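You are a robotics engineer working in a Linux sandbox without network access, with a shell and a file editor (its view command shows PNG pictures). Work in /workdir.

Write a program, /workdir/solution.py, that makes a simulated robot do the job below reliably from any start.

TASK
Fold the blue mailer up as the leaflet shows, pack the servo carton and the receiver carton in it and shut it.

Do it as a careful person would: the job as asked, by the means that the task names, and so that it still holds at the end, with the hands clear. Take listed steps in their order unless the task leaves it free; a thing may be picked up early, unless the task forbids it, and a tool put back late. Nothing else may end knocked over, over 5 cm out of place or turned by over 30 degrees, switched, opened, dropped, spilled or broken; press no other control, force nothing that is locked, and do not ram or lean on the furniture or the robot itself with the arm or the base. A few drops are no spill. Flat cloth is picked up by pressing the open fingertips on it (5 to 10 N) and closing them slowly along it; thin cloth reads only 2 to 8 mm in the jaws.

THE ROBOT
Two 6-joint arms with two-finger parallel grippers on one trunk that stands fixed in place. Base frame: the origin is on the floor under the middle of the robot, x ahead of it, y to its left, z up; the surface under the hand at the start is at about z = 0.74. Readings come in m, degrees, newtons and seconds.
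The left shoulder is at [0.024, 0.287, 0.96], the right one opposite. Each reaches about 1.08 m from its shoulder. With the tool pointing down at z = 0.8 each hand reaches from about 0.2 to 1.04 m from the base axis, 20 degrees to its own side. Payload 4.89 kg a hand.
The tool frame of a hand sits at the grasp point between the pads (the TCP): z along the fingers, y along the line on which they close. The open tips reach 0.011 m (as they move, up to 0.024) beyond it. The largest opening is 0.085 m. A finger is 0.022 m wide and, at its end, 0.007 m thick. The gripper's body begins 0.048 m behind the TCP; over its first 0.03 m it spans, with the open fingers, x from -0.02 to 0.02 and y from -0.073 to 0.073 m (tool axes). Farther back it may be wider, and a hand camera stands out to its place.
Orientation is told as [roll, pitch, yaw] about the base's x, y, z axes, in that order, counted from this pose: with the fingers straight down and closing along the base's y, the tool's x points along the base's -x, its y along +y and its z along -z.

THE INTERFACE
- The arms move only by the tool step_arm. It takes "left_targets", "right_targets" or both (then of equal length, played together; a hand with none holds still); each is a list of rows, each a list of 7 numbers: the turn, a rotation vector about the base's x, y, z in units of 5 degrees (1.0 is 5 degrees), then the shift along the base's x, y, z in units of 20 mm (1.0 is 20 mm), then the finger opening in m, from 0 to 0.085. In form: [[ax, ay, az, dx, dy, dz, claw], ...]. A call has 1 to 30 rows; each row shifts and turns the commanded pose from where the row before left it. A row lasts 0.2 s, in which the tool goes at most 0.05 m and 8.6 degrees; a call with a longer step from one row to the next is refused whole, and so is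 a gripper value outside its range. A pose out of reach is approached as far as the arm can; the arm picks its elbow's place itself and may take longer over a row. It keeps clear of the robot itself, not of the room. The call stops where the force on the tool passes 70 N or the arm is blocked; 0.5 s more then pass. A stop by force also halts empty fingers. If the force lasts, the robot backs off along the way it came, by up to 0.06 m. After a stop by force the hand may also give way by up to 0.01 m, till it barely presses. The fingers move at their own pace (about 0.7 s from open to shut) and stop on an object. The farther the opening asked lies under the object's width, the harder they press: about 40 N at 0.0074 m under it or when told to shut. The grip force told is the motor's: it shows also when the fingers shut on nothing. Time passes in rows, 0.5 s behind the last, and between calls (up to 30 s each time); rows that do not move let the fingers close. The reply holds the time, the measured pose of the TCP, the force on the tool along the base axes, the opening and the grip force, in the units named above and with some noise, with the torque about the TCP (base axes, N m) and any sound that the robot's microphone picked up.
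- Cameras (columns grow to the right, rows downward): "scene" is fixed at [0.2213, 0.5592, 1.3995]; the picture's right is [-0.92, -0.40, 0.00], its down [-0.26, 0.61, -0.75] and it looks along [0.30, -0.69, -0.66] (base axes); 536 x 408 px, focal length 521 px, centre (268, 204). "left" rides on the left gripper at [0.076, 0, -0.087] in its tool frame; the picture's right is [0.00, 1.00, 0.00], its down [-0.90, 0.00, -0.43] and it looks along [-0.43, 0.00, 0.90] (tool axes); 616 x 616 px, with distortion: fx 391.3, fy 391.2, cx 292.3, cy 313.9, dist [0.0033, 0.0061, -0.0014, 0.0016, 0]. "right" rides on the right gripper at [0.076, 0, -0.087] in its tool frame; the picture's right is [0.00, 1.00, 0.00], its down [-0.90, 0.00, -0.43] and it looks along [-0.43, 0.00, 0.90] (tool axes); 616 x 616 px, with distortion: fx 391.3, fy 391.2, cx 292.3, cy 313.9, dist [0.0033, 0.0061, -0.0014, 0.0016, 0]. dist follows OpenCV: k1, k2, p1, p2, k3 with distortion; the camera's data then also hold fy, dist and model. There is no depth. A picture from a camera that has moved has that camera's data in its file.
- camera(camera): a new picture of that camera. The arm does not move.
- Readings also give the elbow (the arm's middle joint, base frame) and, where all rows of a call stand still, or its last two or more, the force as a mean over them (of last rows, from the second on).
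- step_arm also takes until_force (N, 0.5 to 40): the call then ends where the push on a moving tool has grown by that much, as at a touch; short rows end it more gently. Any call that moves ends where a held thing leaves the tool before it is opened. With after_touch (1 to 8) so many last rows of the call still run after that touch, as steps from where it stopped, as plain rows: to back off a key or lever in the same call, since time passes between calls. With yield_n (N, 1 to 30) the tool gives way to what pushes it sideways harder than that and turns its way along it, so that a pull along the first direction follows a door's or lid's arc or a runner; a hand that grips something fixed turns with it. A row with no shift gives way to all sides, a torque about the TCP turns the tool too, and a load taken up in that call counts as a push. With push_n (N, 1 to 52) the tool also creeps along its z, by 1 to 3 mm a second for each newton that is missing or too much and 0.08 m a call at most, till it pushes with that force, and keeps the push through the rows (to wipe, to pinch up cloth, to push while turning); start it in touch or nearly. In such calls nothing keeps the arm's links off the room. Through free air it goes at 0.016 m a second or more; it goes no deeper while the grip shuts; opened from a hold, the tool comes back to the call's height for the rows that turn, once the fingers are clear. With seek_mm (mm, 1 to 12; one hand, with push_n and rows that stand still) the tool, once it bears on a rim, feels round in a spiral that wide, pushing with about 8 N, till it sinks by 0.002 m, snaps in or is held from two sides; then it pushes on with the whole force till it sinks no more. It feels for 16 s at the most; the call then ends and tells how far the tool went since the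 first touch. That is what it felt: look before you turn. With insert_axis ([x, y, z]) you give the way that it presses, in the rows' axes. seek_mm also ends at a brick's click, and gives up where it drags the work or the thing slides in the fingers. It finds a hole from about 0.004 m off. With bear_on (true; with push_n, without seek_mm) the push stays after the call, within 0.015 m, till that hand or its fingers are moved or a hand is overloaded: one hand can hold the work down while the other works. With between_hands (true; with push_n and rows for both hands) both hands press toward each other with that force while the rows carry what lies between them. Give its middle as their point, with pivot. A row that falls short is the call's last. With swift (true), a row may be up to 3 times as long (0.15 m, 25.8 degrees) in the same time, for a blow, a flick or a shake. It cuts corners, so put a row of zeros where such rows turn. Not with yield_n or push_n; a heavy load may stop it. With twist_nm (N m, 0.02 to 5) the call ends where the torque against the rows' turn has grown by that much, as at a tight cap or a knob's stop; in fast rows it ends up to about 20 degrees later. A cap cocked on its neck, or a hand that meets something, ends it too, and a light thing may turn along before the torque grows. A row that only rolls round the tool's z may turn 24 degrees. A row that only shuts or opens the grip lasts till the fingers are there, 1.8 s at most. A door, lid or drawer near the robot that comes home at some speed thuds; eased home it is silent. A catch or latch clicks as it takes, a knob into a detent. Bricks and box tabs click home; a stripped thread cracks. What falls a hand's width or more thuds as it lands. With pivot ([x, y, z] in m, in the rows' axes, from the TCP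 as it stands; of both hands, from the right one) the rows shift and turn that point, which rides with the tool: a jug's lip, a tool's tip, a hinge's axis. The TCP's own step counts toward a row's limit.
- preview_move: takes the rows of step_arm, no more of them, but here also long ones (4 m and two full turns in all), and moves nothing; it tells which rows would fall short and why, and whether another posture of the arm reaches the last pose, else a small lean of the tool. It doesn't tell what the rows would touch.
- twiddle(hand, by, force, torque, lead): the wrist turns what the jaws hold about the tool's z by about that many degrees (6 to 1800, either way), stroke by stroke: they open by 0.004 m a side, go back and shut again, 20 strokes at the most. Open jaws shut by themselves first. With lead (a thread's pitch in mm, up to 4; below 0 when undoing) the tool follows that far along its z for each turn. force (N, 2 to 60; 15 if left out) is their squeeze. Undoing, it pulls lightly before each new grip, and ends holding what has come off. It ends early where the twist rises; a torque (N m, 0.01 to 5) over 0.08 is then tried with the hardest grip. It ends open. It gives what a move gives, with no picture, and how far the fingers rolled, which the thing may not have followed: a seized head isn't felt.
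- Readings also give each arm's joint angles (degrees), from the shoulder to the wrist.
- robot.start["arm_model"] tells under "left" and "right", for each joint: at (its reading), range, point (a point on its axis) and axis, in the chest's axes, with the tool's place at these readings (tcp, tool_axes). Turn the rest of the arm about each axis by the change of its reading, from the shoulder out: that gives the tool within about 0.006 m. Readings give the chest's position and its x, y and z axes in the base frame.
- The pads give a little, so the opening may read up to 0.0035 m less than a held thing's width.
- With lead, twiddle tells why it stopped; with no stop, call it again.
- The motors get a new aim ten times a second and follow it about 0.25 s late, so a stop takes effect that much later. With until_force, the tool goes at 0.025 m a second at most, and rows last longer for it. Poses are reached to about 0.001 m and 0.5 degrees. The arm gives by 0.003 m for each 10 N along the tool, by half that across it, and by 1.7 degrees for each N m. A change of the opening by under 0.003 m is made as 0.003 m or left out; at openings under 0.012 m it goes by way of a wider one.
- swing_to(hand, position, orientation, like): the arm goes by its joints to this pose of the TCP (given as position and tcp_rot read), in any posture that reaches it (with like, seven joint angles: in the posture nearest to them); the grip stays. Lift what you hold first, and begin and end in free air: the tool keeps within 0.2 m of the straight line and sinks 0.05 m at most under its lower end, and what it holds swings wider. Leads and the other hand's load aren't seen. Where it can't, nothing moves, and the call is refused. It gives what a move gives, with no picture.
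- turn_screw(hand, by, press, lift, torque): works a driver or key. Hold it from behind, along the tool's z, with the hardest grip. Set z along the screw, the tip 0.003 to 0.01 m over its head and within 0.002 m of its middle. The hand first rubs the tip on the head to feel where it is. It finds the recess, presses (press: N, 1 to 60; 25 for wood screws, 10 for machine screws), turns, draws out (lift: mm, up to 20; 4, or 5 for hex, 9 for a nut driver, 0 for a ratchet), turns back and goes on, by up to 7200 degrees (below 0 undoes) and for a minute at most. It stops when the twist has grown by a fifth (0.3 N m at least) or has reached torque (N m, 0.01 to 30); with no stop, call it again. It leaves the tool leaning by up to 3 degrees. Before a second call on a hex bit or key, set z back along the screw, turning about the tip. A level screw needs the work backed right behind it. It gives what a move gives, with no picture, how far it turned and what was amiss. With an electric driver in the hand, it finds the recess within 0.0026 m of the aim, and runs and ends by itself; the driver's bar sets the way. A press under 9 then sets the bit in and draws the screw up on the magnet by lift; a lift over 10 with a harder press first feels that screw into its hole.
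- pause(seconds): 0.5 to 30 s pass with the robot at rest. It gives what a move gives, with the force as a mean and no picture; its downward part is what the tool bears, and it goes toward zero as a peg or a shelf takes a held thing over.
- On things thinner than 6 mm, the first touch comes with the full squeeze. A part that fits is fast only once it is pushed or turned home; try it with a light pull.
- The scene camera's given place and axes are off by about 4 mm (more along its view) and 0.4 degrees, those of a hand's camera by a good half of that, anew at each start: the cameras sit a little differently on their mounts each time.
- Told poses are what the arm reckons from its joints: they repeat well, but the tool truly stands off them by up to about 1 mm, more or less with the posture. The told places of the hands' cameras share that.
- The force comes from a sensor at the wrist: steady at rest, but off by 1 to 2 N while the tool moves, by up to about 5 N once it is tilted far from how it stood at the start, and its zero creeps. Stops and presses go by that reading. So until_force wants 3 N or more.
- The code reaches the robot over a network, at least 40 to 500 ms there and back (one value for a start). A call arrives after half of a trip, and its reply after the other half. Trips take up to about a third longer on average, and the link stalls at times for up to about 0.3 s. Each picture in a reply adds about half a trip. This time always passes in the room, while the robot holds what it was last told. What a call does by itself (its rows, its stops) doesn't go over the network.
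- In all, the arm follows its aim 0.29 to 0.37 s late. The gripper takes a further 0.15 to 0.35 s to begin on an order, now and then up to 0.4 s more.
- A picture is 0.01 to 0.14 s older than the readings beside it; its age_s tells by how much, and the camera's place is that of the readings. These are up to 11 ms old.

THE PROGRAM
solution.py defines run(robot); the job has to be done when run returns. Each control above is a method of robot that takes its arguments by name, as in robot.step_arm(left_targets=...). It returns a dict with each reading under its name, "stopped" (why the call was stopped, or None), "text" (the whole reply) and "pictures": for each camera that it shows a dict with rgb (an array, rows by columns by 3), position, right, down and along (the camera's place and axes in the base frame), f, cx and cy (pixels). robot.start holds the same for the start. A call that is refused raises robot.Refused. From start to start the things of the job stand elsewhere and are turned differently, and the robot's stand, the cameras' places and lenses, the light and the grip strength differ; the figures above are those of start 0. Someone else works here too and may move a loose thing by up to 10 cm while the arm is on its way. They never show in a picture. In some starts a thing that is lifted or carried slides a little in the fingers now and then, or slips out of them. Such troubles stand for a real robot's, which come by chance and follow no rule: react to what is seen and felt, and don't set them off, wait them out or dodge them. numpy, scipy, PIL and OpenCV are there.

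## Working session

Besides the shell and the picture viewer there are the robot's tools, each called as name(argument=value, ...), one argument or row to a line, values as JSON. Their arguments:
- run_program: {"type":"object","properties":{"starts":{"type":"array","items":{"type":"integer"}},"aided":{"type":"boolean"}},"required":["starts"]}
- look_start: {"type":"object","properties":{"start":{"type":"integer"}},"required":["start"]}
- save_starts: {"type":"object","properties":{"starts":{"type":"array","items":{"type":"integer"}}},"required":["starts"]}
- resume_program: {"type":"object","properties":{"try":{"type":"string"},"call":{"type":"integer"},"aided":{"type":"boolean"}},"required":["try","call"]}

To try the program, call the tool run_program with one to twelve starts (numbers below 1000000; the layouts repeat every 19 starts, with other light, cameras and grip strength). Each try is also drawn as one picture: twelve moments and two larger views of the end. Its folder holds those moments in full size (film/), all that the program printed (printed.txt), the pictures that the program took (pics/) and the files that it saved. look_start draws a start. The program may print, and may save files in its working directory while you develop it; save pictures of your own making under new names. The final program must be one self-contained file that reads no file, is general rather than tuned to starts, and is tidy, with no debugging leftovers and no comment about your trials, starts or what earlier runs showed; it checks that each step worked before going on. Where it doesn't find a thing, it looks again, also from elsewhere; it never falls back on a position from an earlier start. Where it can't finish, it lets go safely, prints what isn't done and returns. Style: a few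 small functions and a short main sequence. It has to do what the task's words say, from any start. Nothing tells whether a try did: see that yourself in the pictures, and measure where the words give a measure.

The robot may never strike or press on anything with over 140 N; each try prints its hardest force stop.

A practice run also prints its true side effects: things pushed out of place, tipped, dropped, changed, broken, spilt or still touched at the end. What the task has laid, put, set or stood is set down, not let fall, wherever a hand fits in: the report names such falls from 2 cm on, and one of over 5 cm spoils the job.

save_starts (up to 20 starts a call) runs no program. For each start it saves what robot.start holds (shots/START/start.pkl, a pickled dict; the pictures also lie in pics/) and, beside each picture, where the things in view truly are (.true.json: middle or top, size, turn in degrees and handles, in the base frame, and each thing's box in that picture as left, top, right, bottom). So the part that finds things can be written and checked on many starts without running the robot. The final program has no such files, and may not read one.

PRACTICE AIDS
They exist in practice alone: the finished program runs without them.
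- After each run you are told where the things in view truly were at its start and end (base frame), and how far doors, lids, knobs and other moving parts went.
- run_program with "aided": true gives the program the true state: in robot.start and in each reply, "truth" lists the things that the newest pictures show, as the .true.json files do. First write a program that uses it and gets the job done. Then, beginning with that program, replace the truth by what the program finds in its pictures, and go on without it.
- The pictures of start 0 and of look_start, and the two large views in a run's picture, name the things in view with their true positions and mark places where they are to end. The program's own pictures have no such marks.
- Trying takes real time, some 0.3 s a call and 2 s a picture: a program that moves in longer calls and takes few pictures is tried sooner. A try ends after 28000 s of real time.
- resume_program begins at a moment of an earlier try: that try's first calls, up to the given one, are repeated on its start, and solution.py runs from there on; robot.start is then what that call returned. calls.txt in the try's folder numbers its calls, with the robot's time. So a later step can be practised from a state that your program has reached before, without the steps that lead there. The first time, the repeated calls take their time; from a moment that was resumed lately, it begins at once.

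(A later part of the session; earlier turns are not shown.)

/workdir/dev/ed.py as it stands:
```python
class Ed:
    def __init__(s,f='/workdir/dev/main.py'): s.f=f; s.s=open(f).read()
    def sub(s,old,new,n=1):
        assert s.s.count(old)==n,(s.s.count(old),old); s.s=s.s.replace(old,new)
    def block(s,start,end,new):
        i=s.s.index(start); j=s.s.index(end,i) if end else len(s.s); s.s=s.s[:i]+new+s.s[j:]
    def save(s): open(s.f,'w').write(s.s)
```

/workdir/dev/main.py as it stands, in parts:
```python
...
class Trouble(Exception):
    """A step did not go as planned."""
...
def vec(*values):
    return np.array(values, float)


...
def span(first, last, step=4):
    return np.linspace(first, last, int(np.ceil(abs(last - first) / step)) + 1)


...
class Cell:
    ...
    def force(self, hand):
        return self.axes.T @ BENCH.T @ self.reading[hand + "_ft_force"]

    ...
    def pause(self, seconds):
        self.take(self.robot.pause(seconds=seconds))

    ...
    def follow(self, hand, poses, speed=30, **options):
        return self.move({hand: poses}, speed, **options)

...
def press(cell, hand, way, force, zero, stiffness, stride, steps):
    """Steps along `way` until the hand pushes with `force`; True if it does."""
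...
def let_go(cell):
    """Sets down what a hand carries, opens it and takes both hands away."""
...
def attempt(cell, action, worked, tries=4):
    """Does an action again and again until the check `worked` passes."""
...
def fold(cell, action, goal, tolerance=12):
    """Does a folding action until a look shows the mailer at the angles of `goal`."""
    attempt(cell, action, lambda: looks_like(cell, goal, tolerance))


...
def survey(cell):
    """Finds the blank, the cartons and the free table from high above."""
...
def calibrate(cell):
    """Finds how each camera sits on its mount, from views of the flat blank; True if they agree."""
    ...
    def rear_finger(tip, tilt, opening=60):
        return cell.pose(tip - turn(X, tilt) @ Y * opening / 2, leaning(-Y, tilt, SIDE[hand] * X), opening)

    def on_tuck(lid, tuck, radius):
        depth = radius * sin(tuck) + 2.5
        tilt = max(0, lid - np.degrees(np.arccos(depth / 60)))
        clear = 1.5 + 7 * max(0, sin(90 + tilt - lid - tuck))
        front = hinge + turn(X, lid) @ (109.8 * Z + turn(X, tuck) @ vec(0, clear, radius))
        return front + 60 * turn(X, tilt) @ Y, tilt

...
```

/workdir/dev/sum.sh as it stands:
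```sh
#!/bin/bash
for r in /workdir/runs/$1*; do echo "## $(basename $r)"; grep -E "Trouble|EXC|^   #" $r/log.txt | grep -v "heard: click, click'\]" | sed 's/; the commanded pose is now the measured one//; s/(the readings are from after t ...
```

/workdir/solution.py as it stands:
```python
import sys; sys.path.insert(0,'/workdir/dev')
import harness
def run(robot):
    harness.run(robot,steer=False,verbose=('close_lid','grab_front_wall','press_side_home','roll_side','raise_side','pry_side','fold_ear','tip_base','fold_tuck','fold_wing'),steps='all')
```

run_program(
  starts=[28,31,10,11,15,17],
  aided=true,
)

```text
start 28: the program ran to its end; ended at 1023 s after 431 calls; force stops 0; side effects: none; picture: runs/057_start28/film.png
truly, at the start (base frame, m): blue mailer middle [0.613, 0.124, 0.741], turned -49.0 degrees; servo carton middle [0.524, 0.417, 0.749], turned 2.0 degrees; blue mailer inside top [0.616, 0.127, 0.743], turned -49.0 degrees; receiver carton middle [0.776, -0.216, 0.748], turned 6.0 degrees; blue mailer left lid wing middle [0.674, 0.322, 0.741], turned to 0.0 degrees (shut 90.0, open 0.0); blue mailer left back ear middle [0.6, 0.272, 0.741], turned to 0.0 degrees (shut 90.0, open 0.0); blue mailer left inner wall middle [0.483, 0.275, 0.741], turned to 0.0 degrees (shut 90.0, open 0.0); blue mailer left wall top middle [0.505, 0.249, 0.741], turned to 0.0 degrees (shut 90.0, open 0.0); blue mailer left outer wall middle [0.528, 0.223, 0.741], turned to -0.0 degrees (shut 90.0, open 0.0); blue mailer right front ear middle [0.625, -0.023, 0.741], turned to -0.0 degrees (shut 90.0, open 0.0); blue mailer front wall middle [0.546, 0.067, 0.741], turned to 0.0 degrees (shut 90.0, open 0.0); blue mailer right outer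 wall middle [0.698, 0.026, 0.741], turned to -0.0 degrees (shut 90.0, open 0.0); blue mailer lid middle [0.745, 0.238, 0.741], turned to -0.0 degrees (shut 90.0, open 0.0); blue mailer right wall top middle [0.72, -0.001, 0.741], turned to 0.0 degrees (shut 90.0, open 0.0); blue mailer back wall middle [0.68, 0.182, 0.741], turned to -0.0 degrees (shut 90.0, open 0.0); blue mailer right inner wall middle [0.743, -0.027, 0.741], turned to 0.0 degrees (shut 90.0, open 0.0)
truly, at the end (base frame, m): blue mailer right wall top middle [0.57, -0.092, 0.804], turned to 92.5 degrees (shut 90.0, open 0.0); blue mailer left wall top middle [0.566, 0.099, 0.805], turned to 90.3 degrees (shut 90.0, open 0.0); blue mailer right outer wall middle [0.57, -0.095, 0.773], turned to 89.6 degrees (shut 90.0, open 0.0); blue mailer left outer wall middle [0.566, 0.102, 0.773], turned to 89.6 degrees (shut 90.0, open 0.0); blue mailer right inner wall middle [0.57, -0.088, 0.773], turned to 86.8 degrees (shut 90.0, open 0.0); blue mailer right lid wing middle [0.571, -0.082, 0.779], turned to 93.8 degrees (shut 90.0, open 0.0); blue mailer left lid wing middle [0.567, 0.09, 0.779], turned to 92.6 degrees (shut 90.0, open 0.0); blue mailer left inner wall middle [0.566, 0.095, 0.773], turned to 89.0 degrees (shut 90.0, open 0.0); blue mailer lid middle [0.569, 0.004, 0.802], turned to 91.2 degrees (shut 90.0, open 0.0); blue mailer front wall middle [0.511, 0.002, 0.773], turned to 89.2 degrees (shut 90.0, open 0.0); blue mailer tuck flap middle [0.514, 0.002, 0.772], turned to 88.4 degrees (shut 90.0, open 0.0); blue mailer back wall middle [0.624, 0.005, 0.773], turned to 91.2 degrees (shut 90.0, open 0.0)
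truly, parts that move: blue mailer left lid wing turns from 90 (shut) to 0 (open) degrees: 0 at the start, 0 to 158.8 on the way, 92.6 at the end; blue mailer left back ear turns from 90 (shut) to 0 (open) degrees: 0 at the start, -53.5 to 148.7 on the way, 89.5 at the end; blue mailer left inner wall turns from 90 (shut) to 0 (open) degrees: 0 at the start, 0 to 109.5 on the way, 89 at the end; blue mailer left wall top turns from 90 (shut) to 0 (open) degrees: 0 at the start, 0 to 94 on the way, 90.3 at the end; blue mailer left outer wall turns from 90 (shut) to 0 (open) degrees: -0 at the start, -0.2 to 90.4 on the way, 89.6 at the end; blue mailer right front ear turns from 90 (shut) to 0 (open) degrees: -0 at the start, -50.3 to 153.2 on the way, 89.5 at the end; blue mailer front wall turns from 90 (shut) to 0 (open) degrees: 0 at the start, 0 to 154.3 on the way, 89.2 at the end; blue mailer right outer wall turns from 90 (shut) to 0 (open) degrees: -0 at the start, -0 to 90.4 on the way, 89.6 at the end

start 31: the program ran to its end; ended at 907 s after 426 calls; force stops 0; side effects: none; picture: runs/057_start31/film.png
truly, at the start (base frame, m): blue mailer middle [0.438, -0.044, 0.741], turned -65.0 degrees; servo carton middle [0.627, 0.241, 0.749], turned -18.0 degrees; blue mailer inside top [0.442, -0.042, 0.743], turned -65.0 degrees; receiver carton middle [0.425, -0.39, 0.748], turned -144.0 degrees; blue mailer right inner wall middle [0.521, -0.225, 0.741], turned to 0.0 degrees (shut 90.0, open 0.0); blue mailer right wall top middle [0.507, -0.193, 0.741], turned to 0.0 degrees (shut 90.0, open 0.0); blue mailer tuck flap middle [0.671, 0.064, 0.741], turned to -0.0 degrees (shut 90.0, open 0.0); blue mailer left lid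 wing middle [0.551, 0.13, 0.741], turned to 0.0 degrees (shut 90.0, open 0.0); blue mailer right outer wall middle [0.492, -0.162, 0.741], turned to -0.0 degrees (shut 90.0, open 0.0); blue mailer right front ear middle [0.409, -0.189, 0.741], turned to -0.0 degrees (shut 90.0, open 0.0); blue mailer lid middle [0.596, 0.029, 0.741], turned to -0.0 degrees (shut 90.0, open 0.0); blue mailer right back ear middle [0.567, -0.116, 0.741], turned to 0.0 degrees (shut 90.0, open 0.0); blue mailer left back ear middle [0.466, 0.102, 0.741], turned to 0.0 degrees (shut 90.0, open 0.0); leaflet middle [0.886, -0.031, 0.873], turned -94.0 degrees; blue mailer right lid wing middle [0.643, -0.071, 0.741], turned to 0.0 degrees (shut 90.0, open 0.0); blue mailer back wall middle [0.518, -0.007, 0.741], turned to -0.0 degrees (shut 90.0, open 0.0)
truly, at the end (base frame, m): blue mailer middle [0.498, 0.003, 0.741], turned -89.0 degrees; blue mailer left wall top middle [0.496, 0.099, 0.804], turned to 90.5 degrees (shut 90.0, open 0.0); blue mailer right wall top middle [0.499, -0.092, 0.804], turned to 91.8 degrees (shut 90.0, open 0.0); blue mailer left outer wall middle [0.496, 0.102, 0.773], turned to 89.6 degrees (shut 90.0, open 0.0); blue mailer right outer wall middle [0.499, -0.095, 0.773], turned to 89.6 degrees (shut 90.0, open 0.0); blue mailer left lid wing middle [0.496, 0.089, 0.782], turned to 93.0 degrees (shut 90.0, open 0.0); blue mailer right lid wing middle [0.498, -0.082, 0.782], turned to 93.4 degrees (shut 90.0, open 0.0); blue mailer right inner wall middle [0.499, -0.088, 0.773], turned to 87.6 degrees (shut 90.0, open 0.0); blue mailer lid middle [0.498, 0.003, 0.805], turned to 87.9 degrees (shut 90.0, open 0.0); blue mailer tuck flap middle [0.444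, 0.003, 0.778], turned to 91.7 degrees (shut 90.0, open 0.0); blue mailer front wall middle [0.441, 0.002, 0.773], turned to 89.2 degrees (shut 90.0, open 0.0); blue mailer back wall middle [0.554, 0.004, 0.773], turned to 91.2 degrees (shut 90.0, open 0.0)
truly, parts that move: blue mailer right inner wall turns from 90 (shut) to 0 (open) degrees: 0 at the start, -0.1 to 109.1 on the way, 87.6 at the end; blue mailer right wall top turns from 90 (shut) to 0 (open) degrees: 0 at the start, 0 to 99.4 on the way, 91.8 at the end; blue mailer tuck flap turns from 90 (shut) to 0 (open) degrees: -0 at the start, -0 to 115.9 on the way, 91.7 at the end; blue mailer left lid wing turns from 90 (shut) to 0 (open) degrees: 0 at the start, 0 to 159.9 on the way, 93 at the end; blue mailer right outer wall turns from 90 (shut) to 0 (open) degrees: -0 at the start, -0 to 90.4 on the way, 89.6 at the end; blue mailer right front ear turns from 90 (shut) to 0 (open) degrees: -0 at the start, -49.9 to 152.8 on the way, 89.5 at the end; blue mailer lid turns from 90 (shut) to 0 (open) degrees: -0 at the start, -5.5 to 87.9 on the way, 87.9 at the end; blue mailer right back ear turns from 90 (shut) to 0 (open) degrees: 0 at the start, -55.2 to 146.6 on the way, 89.5 at the end

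start 10: the program ran to its end; ended at 920 s after 416 calls; force stops 0; side effects: none; picture: runs/057_start10/film.png
truly, at the start (base frame, m): blue mailer middle [0.589, -0.012, 0.741], turned -63.0 degrees; servo carton middle [0.634, 0.248, 0.749], turned -27.0 degrees; blue mailer inside top [0.592, -0.01, 0.743], turned -63.0 degrees; receiver carton middle [0.526, -0.328, 0.748], turned -69.0 degrees; blue mailer left inner wall middle [0.498, 0.165, 0.741], turned to 0.0 degrees (shut 90.0, open 0.0); blue mailer left wall top middle [0.513, 0.135, 0.741], turned to 0.0 degrees (shut 90.0, open 0.0); blue mailer left outer wall middle [0.529, 0.104, 0.741], turned to -0.0 degrees (shut 90.0, open 0.0); blue mailer left back ear middle [0.611, 0.135, 0.741], turned to 0.0 degrees (shut 90.0, open 0.0); blue mailer right inner wall middle [0.68, -0.189, 0.741], turned to 0.0 degrees (shut 90.0, open 0.0); blue mailer left front ear middle [0.457, 0.055, 0.741], turned to -0.0 degrees (shut 90.0, open 0.0); blue mailer right wall top middle [0.664, -0.158, 0.741], turned to 0.0 degrees (shut 90.0, open 0.0); blue mailer left lid wing middle [0.694, 0.166, 0.741], turned to 0.0 degrees (shut 90.0, open 0.0); blue mailer right outer wall middle [0.648, -0.127, 0.741], turned to -0.0 degrees (shut 90.0, open 0.0); blue mailer right front ear middle [0.566, -0.158, 0.741], turned to -0.0 degrees (shut 90.0, open 0.0); blue mailer back wall middle [0.667, 0.029, 0.741], turned to -0.0 degrees (shut 90.0, open 0.0); blue mailer right back ear middle [0.721, -0.079, 0.741], turned to 0.0 degrees (shut 90.0, open 0.0)
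truly, at the end (base frame, m): blue mailer middle [0.565, -0.001, 0.741], turned -88.0 degrees; blue mailer left wall top middle [0.563, 0.094, 0.805], turned to 90.2 degrees (shut 90.0, open 0.0); blue mailer right wall top middle [0.568, -0.096, 0.804], turned to 92.0 degrees (shut 90.0, open 0.0); blue mailer left outer wall middle [0.563, 0.098, 0.773], turned to 89.6 degrees (shut 90.0, open 0.0); blue mailer right outer wall middle [0.568, -0.099, 0.773], turned to 89.6 degrees (shut 90.0, open 0.0); blue mailer left lid wing middle [0.564, 0.085, 0.779], turned to 92.3 degrees (shut 90.0, open 0.0); blue mailer right lid wing middle [0.569, -0.087, 0.779], turned to 91.5 degrees (shut 90.0, open 0.0); blue mailer right inner wall middle [0.568, -0.092, 0.773], turned to 87.4 degrees (shut 90.0, open 0.0); blue mailer lid middle [0.566, -0.001, 0.802], turned to 91.2 degrees (shut 90.0, open 0.0); blue mailer front wall middle [0.509, -0.002, 0.773], turned to 89.2 degrees (shut 90.0, open 0.0); blue mailer tuck flap middle [0.512, -0.002, 0.772], turned to 88.4 degrees (shut 90.0, open 0.0); blue mailer back wall middle [0.621, 0.001, 0.773], turned to 91.2 degrees (shut 90.0, open 0.0)
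truly, parts that move: blue mailer left inner wall turns from 90 (shut) to 0 (open) degrees: 0 at the start, 0 to 108.8 on the way, 89.1 at the end; blue mailer left wall top turns from 90 (shut) to 0 (open) degrees: 0 at the start, 0 to 94.1 on the way, 90.2 at the end; blue mailer left outer wall turns from 90 (shut) to 0 (open) degrees: -0 at the start, -0.2 to 90.4 on the way, 89.6 at the end; blue mailer left back ear turns from 90 (shut) to 0 (open) degrees: 0 at the start, -54.1 to 150.9 on the way, 89.5 at the end; blue mailer right inner wall turns from 90 (shut) to 0 (open) degrees: 0 at the start, 0 to 109.5 on the way, 87.4 at the end; blue mailer left front ear turns from 90 (shut) to 0 (open) degrees: -0 at the start, -47.2 to 152.5 on the way, 89.5 at the end; blue mailer right wall top turns from 90 (shut) to 0 (open) degrees: 0 at the start, 0 to 99.5 on the way, 92 at the end; blue mailer left lid wing turns from 90 (shut) to 0 (open) degrees: 0 at the start, 0 to 158.7 on the way, 92.3 at the end

start 11: the program ran to its end; ended at 1028 s after 417 calls; force stops 0; side effects: none; picture: runs/057_start11/film.png
truly, at the start (base frame, m): blue mailer middle [0.501, 0.037, 0.741], turned -55.0 degrees; servo carton middle [0.466, 0.36, 0.749], turned -110.0 degrees; blue mailer inside top [0.505, 0.039, 0.743], turned -55.0 degrees; receiver carton middle [0.73, -0.174, 0.748], turned -84.0 degrees; blue mailer right inner wall middle [0.616, -0.126, 0.741], turned to 0.0 degrees (shut 90.0, open 0.0); blue mailer right wall top middle [0.596, -0.098, 0.741], turned to 0.0 degrees (shut 90.0, open 0.0); blue mailer right outer wall middle [0.576, -0.069, 0.741], turned to -0.0 degrees (shut 90.0, open 0.0); blue mailer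 right front ear middle [0.5, -0.111, 0.741], turned to -0.0 degrees (shut 90.0, open 0.0); blue mailer right back ear middle [0.641, -0.011, 0.741], turned to 0.0 degrees (shut 90.0, open 0.0); blue mailer left lid wing middle [0.581, 0.228, 0.741], turned to 0.0 degrees (shut 90.0, open 0.0); blue mailer left back ear middle [0.503, 0.185, 0.741], turned to 0.0 degrees (shut 90.0, open 0.0); blue mailer right lid wing middle [0.708, 0.047, 0.741], turned to 0.0 degrees (shut 90.0, open 0.0); blue mailer front wall middle [0.43, -0.014, 0.741], turned to 0.0 degrees (shut 90.0, open 0.0); blue mailer left inner wall middle [0.387, 0.199, 0.741], turned to 0.0 degrees (shut 90.0, open 0.0); blue mailer left wall top middle [0.406, 0.171, 0.741], turned to 0.0 degrees (shut 90.0, open 0.0); blue mailer back wall middle [0.573, 0.088, 0.741], turned to -0.0 degrees (shut 90.0, open 0.0)
truly, at the end (base frame, m): blue mailer middle [0.566, 0.004, 0.741], turned -89.0 degrees; blue mailer left wall top middle [0.564, 0.099, 0.805], turned to 90.4 degrees (shut 90.0, open 0.0); blue mailer right wall top middle [0.568, -0.091, 0.804], turned to 91.7 degrees (shut 90.0, open 0.0); blue mailer left outer wall middle [0.564, 0.103, 0.773], turned to 89.6 degrees (shut 90.0, open 0.0); blue mailer right outer wall middle [0.568, -0.094, 0.773], turned to 89.6 degrees (shut 90.0, open 0.0); blue mailer left lid wing middle [0.565, 0.09, 0.779], turned to 93.6 degrees (shut 90.0, open 0.0); blue mailer right inner wall middle [0.568, -0.087, 0.773], turned to 87.6 degrees (shut 90.0, open 0.0); blue mailer right lid wing middle [0.569, -0.081, 0.779], turned to 94.8 degrees (shut 90.0, open 0.0); blue mailer lid middle [0.566, 0.004, 0.802], turned to 91.2 degrees (shut 90.0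, open 0.0); blue mailer front wall middle [0.509, 0.003, 0.773], turned to 89.2 degrees (shut 90.0, open 0.0); blue mailer tuck flap middle [0.512, 0.003, 0.772], turned to 88.4 degrees (shut 90.0, open 0.0); blue mailer back wall middle [0.622, 0.005, 0.773], turned to 91.2 degrees (shut 90.0, open 0.0)
truly, parts that move: blue mailer right inner wall turns from 90 (shut) to 0 (open) degrees: 0 at the start, 0 to 107 on the way, 87.6 at the end; blue mailer right wall top turns from 90 (shut) to 0 (open) degrees: 0 at the start, 0 to 99.6 on the way, 91.7 at the end; blue mailer right outer wall turns from 90 (shut) to 0 (open) degrees: -0 at the start, -0 to 90.4 on the way, 89.6 at the end; blue mailer right front ear turns from 90 (shut) to 0 (open) degrees: -0 at the start, -50 to 150.7 on the way, 89.5 at the end; blue mailer right back ear turns from 90 (shut) to 0 (open) degrees: 0 at the start, -54.6 to 149.7 on the way, 89.5 at the end; blue mailer left lid wing turns from 90 (shut) to 0 (open) degrees: 0 at the start, 0 to 159.9 on the way, 93.6 at the end; blue mailer left back ear turns from 90 (shut) to 0 (open) degrees: 0 at the start, -54.6 to 149.3 on the way, 89.5 at the end; blue mailer right lid wing turns from 90 (shut) to 0 (open) degrees: 0 at the start, 0 to 161.7 on the way, 94.8 at the end

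start 15: the program ran to its end; ended at 1043 s after 437 calls; force stops 0; side effects: none; picture: runs/057_start15/film.png
truly, at the start (base frame, m): blue mailer middle [0.599, 0.086, 0.741], turned -99.0 degrees; servo carton middle [0.52, 0.4, 0.749], turned -22.0 degrees; blue mailer inside top [0.602, 0.085, 0.743], turned -99.0 degrees; receiver carton middle [0.682, -0.234, 0.748], turned 157.0 degrees; blue mailer right back ear middle [0.665, -0.047, 0.741], turned to 0.0 degrees (shut 90.0, open 0.0); blue mailer right inner wall middle [0.567, -0.111, 0.741], turned to 0.0 degrees (shut 90.0, open 0.0); blue mailer right wall top middle [0.572, -0.077, 0.741], turned to 0.0 degrees (shut 90.0, open 0.0); blue mailer right lid wing middle [0.754, -0.051, 0.741], turned to 0.0 degrees (shut 90.0, open 0.0); blue mailer right outer wall middle [0.578, -0.043, 0.741], turned to -0.0 degrees (shut 90.0, open 0.0); blue mailer left inner wall middle [0.63, 0.282, 0.741], turned to 0.0 degrees (shut 90.0, open 0.0); blue mailer left wall top middle [0.625, 0.248, 0.741], turned to 0.0 degrees (shut 90.0, open 0.0); blue mailer right front ear middle [0.494, -0.019, 0.741], turned to -0.0 degrees (shut 90.0, open 0.0); blue mailer back wall middle [0.686, 0.072, 0.741], turned to -0.0 degrees (shut 90.0, open 0.0); blue mailer lid middle [0.771, 0.058, 0.741], turned to -0.0 degrees (shut 90.0, open 0.0); blue mailer left outer wall middle [0.619, 0.214, 0.741], turned to -0.0 degrees (shut 90.0, open 0.0); blue mailer left front ear middle [0.532, 0.218, 0.741], turned to -0.0 degrees (shut 90.0, open 0.0)
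truly, at the end (base frame, m): blue mailer middle [0.568, 0.002, 0.741], turned -88.0 degrees; blue mailer left wall top middle [0.565, 0.098, 0.804], turned to 90.5 degrees (shut 90.0, open 0.0); blue mailer right wall top middle [0.571, -0.093, 0.804], turned to 91.7 degrees (shut 90.0, open 0.0); blue mailer left outer wall middle [0.565, 0.101, 0.773], turned to 89.6 degrees (shut 90.0, open 0.0); blue mailer right outer wall middle [0.571, -0.096, 0.773], turned to 89.6 degrees (shut 90.0, open 0.0); blue mailer left lid wing middle [0.566, 0.088, 0.779], turned to 93.2 degrees (shut 90.0, open 0.0); blue mailer right inner wall middle [0.571, -0.089, 0.773], turned to 87.6 degrees (shut 90.0, open 0.0); blue mailer right lid wing middle [0.571, -0.083, 0.779], turned to 93.3 degrees (shut 90.0, open 0.0); blue mailer lid middle [0.568, 0.002, 0.802], turned to 91.2 degrees (shut 90.0, open 0.0); blue mailer front wall middle [0.511, 0.001, 0.773], turned to 89.2 degrees (shut 90.0, open 0.0); blue mailer tuck flap middle [0.514, 0.001, 0.772], turned to 88.4 degrees (shut 90.0, open 0.0); blue mailer back wall middle [0.624, 0.004, 0.773], turned to 91.2 degrees (shut 90.0, open 0.0)
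truly, parts that move: blue mailer right back ear turns from 90 (shut) to 0 (open) degrees: 0 at the start, -56.8 to 149 on the way, 89.5 at the end; blue mailer right inner wall turns from 90 (shut) to 0 (open) degrees: 0 at the start, -0.3 to 109 on the way, 87.6 at the end; blue mailer right wall top turns from 90 (shut) to 0 (open) degrees: 0 at the start, 0 to 99.3 on the way, 91.7 at the end; blue mailer right lid wing turns from 90 (shut) to 0 (open) degrees: 0 at the start, 0 to 159.5 on the way, 93.3 at the end; blue mailer right outer wall turns from 90 (shut) to 0 (open) degrees: -0 at the start, -0 to 90.4 on the way, 89.6 at the end; blue mailer left inner wall turns from 90 (shut) to 0 (open) degrees: 0 at the start, 0 to 108.8 on the way, 88.9 at the end; blue mailer left wall top turns from 90 (shut) to 0 (open) degrees: 0 at the start, 0 to 95.6 on the way, 90.5 at the end; blue mailer right front ear turns from 90 (shut) to 0 (open) degrees: -0 at the start, -52.8 to 152.7 on the way, 89.5 at the end

start 17: the program ran to its end; ended at 932 s after 418 calls; force stops 0; side effects: none; picture: runs/057_start17/film.png
truly, at the start (base frame, m): blue mailer middle [0.542, 0.005, 0.741], turned -51.0 degrees; servo carton middle [0.46, 0.267, 0.749], turned -76.0 degrees; blue mailer inside top [0.545, 0.007, 0.743], turned -51.0 degrees; receiver carton middle [0.516, -0.231, 0.748], turned 35.0 degrees; blue mailer left back ear middle [0.533, 0.153, 0.741], turned to 0.0 degrees (shut 90.0, open 0.0); blue mailer left lid wing middle [0.608, 0.201, 0.741], turned to 0.0 degrees (shut 90.0, open 0.0); blue mailer left outer wall middle [0.46, 0.106, 0.741], turned to -0.0 degrees (shut 90.0, open 0.0); blue mailer left wall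 top middle [0.438, 0.133, 0.741], turned to 0.0 degrees (shut 90.0, open 0.0); blue mailer left inner wall middle [0.416, 0.159, 0.741], turned to 0.0 degrees (shut 90.0, open 0.0); blue mailer back wall middle [0.61, 0.06, 0.741], turned to -0.0 degrees (shut 90.0, open 0.0); blue mailer lid middle [0.677, 0.115, 0.741], turned to -0.0 degrees (shut 90.0, open 0.0); blue mailer left front ear middle [0.399, 0.043, 0.741], turned to -0.0 degrees (shut 90.0, open 0.0); blue mailer right inner wall middle [0.667, -0.15, 0.741], turned to 0.0 degrees (shut 90.0, open 0.0); blue mailer right wall top middle [0.645, -0.123, 0.741], turned to 0.0 degrees (shut 90.0, open 0.0); blue mailer tuck flap middle [0.741, 0.167, 0.741], turned to -0.0 degrees (shut 90.0, open 0.0); blue mailer right outer wall middle [0.623, -0.096, 0.741], turned to -0.0 degrees (shut 90.0, open 0.0)
truly, at the end (base frame, m): blue mailer middle [0.484, -0.003, 0.741], turned -89.0 degrees; blue mailer left wall top middle [0.483, 0.092, 0.805], turned to 90.3 degrees (shut 90.0, open 0.0); blue mailer right wall top middle [0.486, -0.099, 0.804], turned to 92.0 degrees (shut 90.0, open 0.0); blue mailer left outer wall middle [0.483, 0.095, 0.773], turned to 89.6 degrees (shut 90.0, open 0.0); blue mailer right outer wall middle [0.486, -0.102, 0.773], turned to 89.6 degrees (shut 90.0, open 0.0); blue mailer left lid wing middle [0.484, 0.082, 0.779], turned to 93.2 degrees (shut 90.0, open 0.0); blue mailer right lid wing middle [0.486, -0.089, 0.779], turned to 92.5 degrees (shut 90.0, open 0.0); blue mailer right inner wall middle [0.486, -0.095, 0.773], turned to 87.4 degrees (shut 90.0, open 0.0); blue mailer lid middle [0.485, -0.003, 0.802], turned to 91.2 degrees (shut 90.0, open 0.0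); blue mailer front wall middle [0.428, -0.004, 0.773], turned to 89.2 degrees (shut 90.0, open 0.0); blue mailer tuck flap middle [0.431, -0.004, 0.772], turned to 88.4 degrees (shut 90.0, open 0.0); blue mailer back wall middle [0.54, -0.003, 0.773], turned to 91.2 degrees (shut 90.0, open 0.0)
truly, parts that move: blue mailer left back ear turns from 90 (shut) to 0 (open) degrees: 0 at the start, -57.2 to 153.4 on the way, 89.5 at the end; blue mailer left lid wing turns from 90 (shut) to 0 (open) degrees: 0 at the start, 0 to 159.5 on the way, 93.2 at the end; blue mailer left outer wall turns from 90 (shut) to 0 (open) degrees: -0 at the start, -0.2 to 90.6 on the way, 89.6 at the end; blue mailer left wall top turns from 90 (shut) to 0 (open) degrees: 0 at the start, 0 to 94.1 on the way, 90.3 at the end; blue mailer left inner wall turns from 90 (shut) to 0 (open) degrees: 0 at the start, 0 to 108.5 on the way, 89 at the end; blue mailer back wall turns from 90 (shut) to 0 (open) degrees: -0 at the start, -0 to 156.2 on the way, 91.2 at the end; blue mailer lid turns from 90 (shut) to 0 (open) degrees: -0 at the start, -4.8 to 91.2 on the way, 91.2 at the end; blue mailer left front ear turns from 90 (shut) to 0 (open) degrees: -0 at the start, -50.4 to 153.5 on the way, 89.5 at the end
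```

```bash
cd /workdir/dev; bash sum.sh 057 8
```

```text
## 057_start10
END Li=89 Lt=90 Ls=90 Lbe=90 Ri=87 Lfe=90 Rt=92 Lw=92 Rs=90 Rfe=90 back=91 Rbe=90 front=89 lid=91 tuck=88 Rw=92
looks 25 max err 3.2 1.2 0.6
## 057_start11
END Ri=88 Rt=92 Rs=90 Rfe=90 Rbe=90 Lw=94 Lbe=90 Rw=95 front=89 Li=89 Lt=90 back=91 tuck=88 Ls=90 lid=91 Lfe=90
looks 25 max err 2.6 1.8 0.6
## 057_start15
   #341 carry>carry_carton ['stopped in row 20 (right hand): the held thing left the tool']
!! #341 Trouble stopped in row 20 (right hand): the held thing left the tool in move
END Rbe=90 Ri=88 Rt=92 Rw=93 Rs=90 Li=89 Lt=90 Rfe=90 back=91 lid=91 Ls=90 Lfe=90 Lbe=90 front=89 Lw=93 tuck=88
looks 26 max err 2.6 1.8 0.6
## 057_start17
   #233 lock_side>roll_side ['stopped in row 2 (left hand): the held thing left the tool']
END Lbe=90 Lw=93 Ls=90 Lt=90 Li=89 back=91 lid=91 Lfe=90 Ri=87 Rt=92 tuck=88 Rs=90 Rfe=90 front=89 Rbe=90 Rw=92
looks 25 max err 2.6 2 0.7
## 057_start28
   #47 carry>carry_carton ['stopped in row 8 (right hand): the held thing left the tool']
!! #47 Trouble stopped in row 8 (right hand): the held thing left the tool in move
END Lw=93 Lbe=90 Li=89 Lt=90 Ls=90 Rfe=90 front=89 Rs=90 lid=91 Rt=92 back=91 Ri=87 tuck=88 Lfe=90 Rbe=90 Rw=94
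looks 25 max err 2.9 1.5 0.6
## 057_start31
   #240 lock_side>roll_side ['stopped in row 2 (left hand): the held thing left the tool']
END Ri=88 Rt=92 tuck=92 Lw=93 Rs=90 Rfe=90 lid=88 Rbe=90 Lbe=90 Rw=93 back=91 Li=89 Lt=90 Ls=90 Lfe=90 front=89
looks 25 max err 1.6 2.1 0.9
```

```bash
cd /workdir; f(){ sed -E 's/ (Lfe|Lbe|Rfe|Rbe|L[sti]|R[sti])=[0-9-]+//g' | cut -c1-${1:-150}; }; for s in 31 28 10 11 15 17; do echo "#$s"; grep -E "close_lid|pause|look.*shut" runs/057_start$s/log.txt | tail -$([ $s = 31 ] && echo 7 || echo 3) | head -$([ $s = 31 ] && echo 7 || echo 1) | f 190; done; grep -A4 "#341 carry" runs/057_start15/log.txt | f | tail -3; grep -E "carton .*true" runs/057_start15/log.txt | tail -4 | f; grep -h click runs/057*/texts.txt | awk '{print $2}' | sort | uniq -c
```

```text
#31
 #415 close_lid [l F(-1.0,3.1,1.1)] r(0.4,70.9,207.8) F(0.3,0.1,-0.1) o60.4 g0 tuck=52 Lw=93 Rw=93 back=89
 #416 close_lid [l F(-0.8,4.7,1.3)] r(-0.4,-13.1,85.1) F(-0.9,0.9,4.5) o62.4 g5 tuck=116 Lw=93 lid=55 Rw=93 back=91 front=90
 #417 close_lid [l F(-1.3,3.5,0.5)] r(-0.6,-18.0,78.8) F(-0.2,1.6,6.0) o61.6 g6 tuck=113 Lw=93 lid=64 Rw=93 back=91 front=90
 #418 close_lid [l F(-0.7,3.1,0.3)] r(-0.5,-33.2,65.6) F(0.8,0.6,5.6) o86.0 g0 tuck=92 Lw=93 lid=88 Rw=93 back=91 front=89
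 #419 pause l(0.5,62.8,30.7) F(-0.8,3.2,0.2) o0.0 g21 r(-0.5,-33.3,65.6) F(0.9,0.7,5.3) o86.0 g1 tuck=92 Lw=93 lid=88 Rw=93 back=91 front=89
 #420 close_lid [l F(-0.8,3.3,0.2)] r(-0.8,-34.4,103.0) F(-0.1,0.4,-0.3) o85.2 g0 tuck=92 Lw=93 lid=88 Rw=93 back=91 front=89
#426 t907 look[lr] shut (-3,499,1) a0.99 cpu1 err(0.1,0.9,-0.5) front+0 back+1 tuck-2 lid+2 | tuck=92 lid=88 back=91 front=89
#28
 #424 pause l(-0.5,65.1,30.0) F(2.1,1.8,2.4) o0.0 g22 r(-0.9,-34.3,63.2) F(1.0,0.4,4.8) o85.5 g2 Lw=93 front=89 lid=91 back=91 tuck=88 Rw=94
#10
 #409 pause l(-0.2,65.0,30.6) F(-3.7,1.4,-0.5) o0.0 g25 r(-1.0,-35.0,63.2) F(0.8,0.5,4.7) o85.8 g2 Lw=92 back=91 front=89 lid=91 tuck=88 Rw=92
#11
 #410 pause l(-0.4,64.2,30.0) F(1.4,3.1,-1.6) o0.0 g32 r(-0.2,-34.5,63.5) F(0.9,-1.2,4.6) o85.7 g1 Lw=94 Rw=95 front=89 back=91 tuck=88 lid=91
#15
 #430 pause l(-1.1,64.0,29.9) F(-3.4,1.1,2.2) o0.0 g25 r(-1.0,-34.9,63.6) F(-1.3,1.3,4.9) o85.6 g0 Rw=93 back=91 lid=91 front=89 Lw=93 tuck=88
#17
 #411 pause l(0.3,64.8,30.0) F(0.0,1.9,-2.0) o0.0 g17 r(-0.5,-35.8,63.8) F(-0.4,-1.5,2.4) o85.5 g0 Lw=93 back=91 lid=91 tuck=88 front=89 Rw=93
#347 t814 look[lr] packed (-3,569,1) a0.98 cpu0 err(1.1,1.2,0.5) front-1 back+1 | back=89 front=89
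#349 receiver carton (34, 52, 17) a0.97 cpu0 err(1.5,0.2,1) true(201.0,571.0,8.0,1.0,0.0)
#351 receiver carton (34, 52, 17) a0.98 cpu0 err(1.4,0.5,1) true(201.0,571.0,8.0,1.0,0.0)
#334 receiver carton (34, 52, 17) a0.97 cpu0 err(2.0,0.2,0) true(409.0,719.0,8.0,-1.0,0.0)
#336 receiver carton (34, 52, 17) a0.98 cpu0 err(2.0,0.2,1) true(409.0,719.0,8.0,-1.0,0.0)
#349 receiver carton (34, 52, 17) a0.97 cpu0 err(1.5,0.2,1) true(201.0,571.0,8.0,1.0,0.0)
#351 receiver carton (34, 52, 17) a0.98 cpu0 err(1.4,0.5,1) true(201.0,571.0,8.0,1.0,0.0)
      3 ['press_side_home']
      9 ['roll_side']
```

```bash
cd /workdir/dev; cat > t9.py <<'EOF'
from ed import Ed
e=Ed()
e.sub('''    place, axes, opening = rear_finger(*on_tuck(*keys[0]))
    cell.follow(hand, [(place + cell.axes @ d, axes, opening) for d in (vec(0, -50, 80), 30 * Z, 0 * Z)])
''','''    place, axes, opening = rear_finger(*on_tuck(*keys[0]))
    cell.follow(hand, [(place + cell.axes @ d, axes, opening) for d in (vec(0, -50, 80), 30 * Z, 0 * Z)])
    zero = cell.force(hand)
''')
e.sub('''                       for t in span(0, 2, 0.2) for _ in range(2)])
    cell.pause(5)
''','''                       for t in span(0, 2, 0.2) for _ in range(2)])
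    press(cell, hand, -Z, 14, zero, 3.3, 2.5, steps=5)
    cell.pause(5)
''')
e.sub('fold(cell, close, {"lid": 90, "tuck": 90})','fold(cell, close, {"lid": 90, "tuck": 90}, 7)')
e.sub('''    attempt(cell, lambda: survey(cell), lambda: calibrate(cell), tries=3)
''','''    for _ in range(3):
        survey(cell)
        if calibrate(cell):
            return
    raise Trouble("the views of the blank do not agree")
''')
e.sub('''        with suppress(Trouble, robot.Refused):
            let_go(cell)''','''        with suppress(Trouble, robot.Refused):
            if cell.mailer:
                let_go(cell)''')
e.sub('''        self.colour = {"blue": cv2.dilate(np.uint8(warmth < -0.1), cv2.getStructuringElement(cv2.MORPH_CROSS, (3, 3))) > 0,
''','''        cross = cv2.getStructuringElement(cv2.MORPH_CROSS, (3, 3))
        self.colour = {"blue": cv2.dilate(np.uint8(warmth < -0.1), cross) > 0,
''')
e.save()
EOF
python3 t9.py; awk 'length>116{print FILENAME":"FNR": "length}' main.py; python3 -m pyflakes main.py 2>&1 | head; python3 -c "import main" && cp main.py ../solution.py; wc -l main.py
```

```text
main.py:718: 119
python3.13: No module named pyflakes
1158 main.py
```

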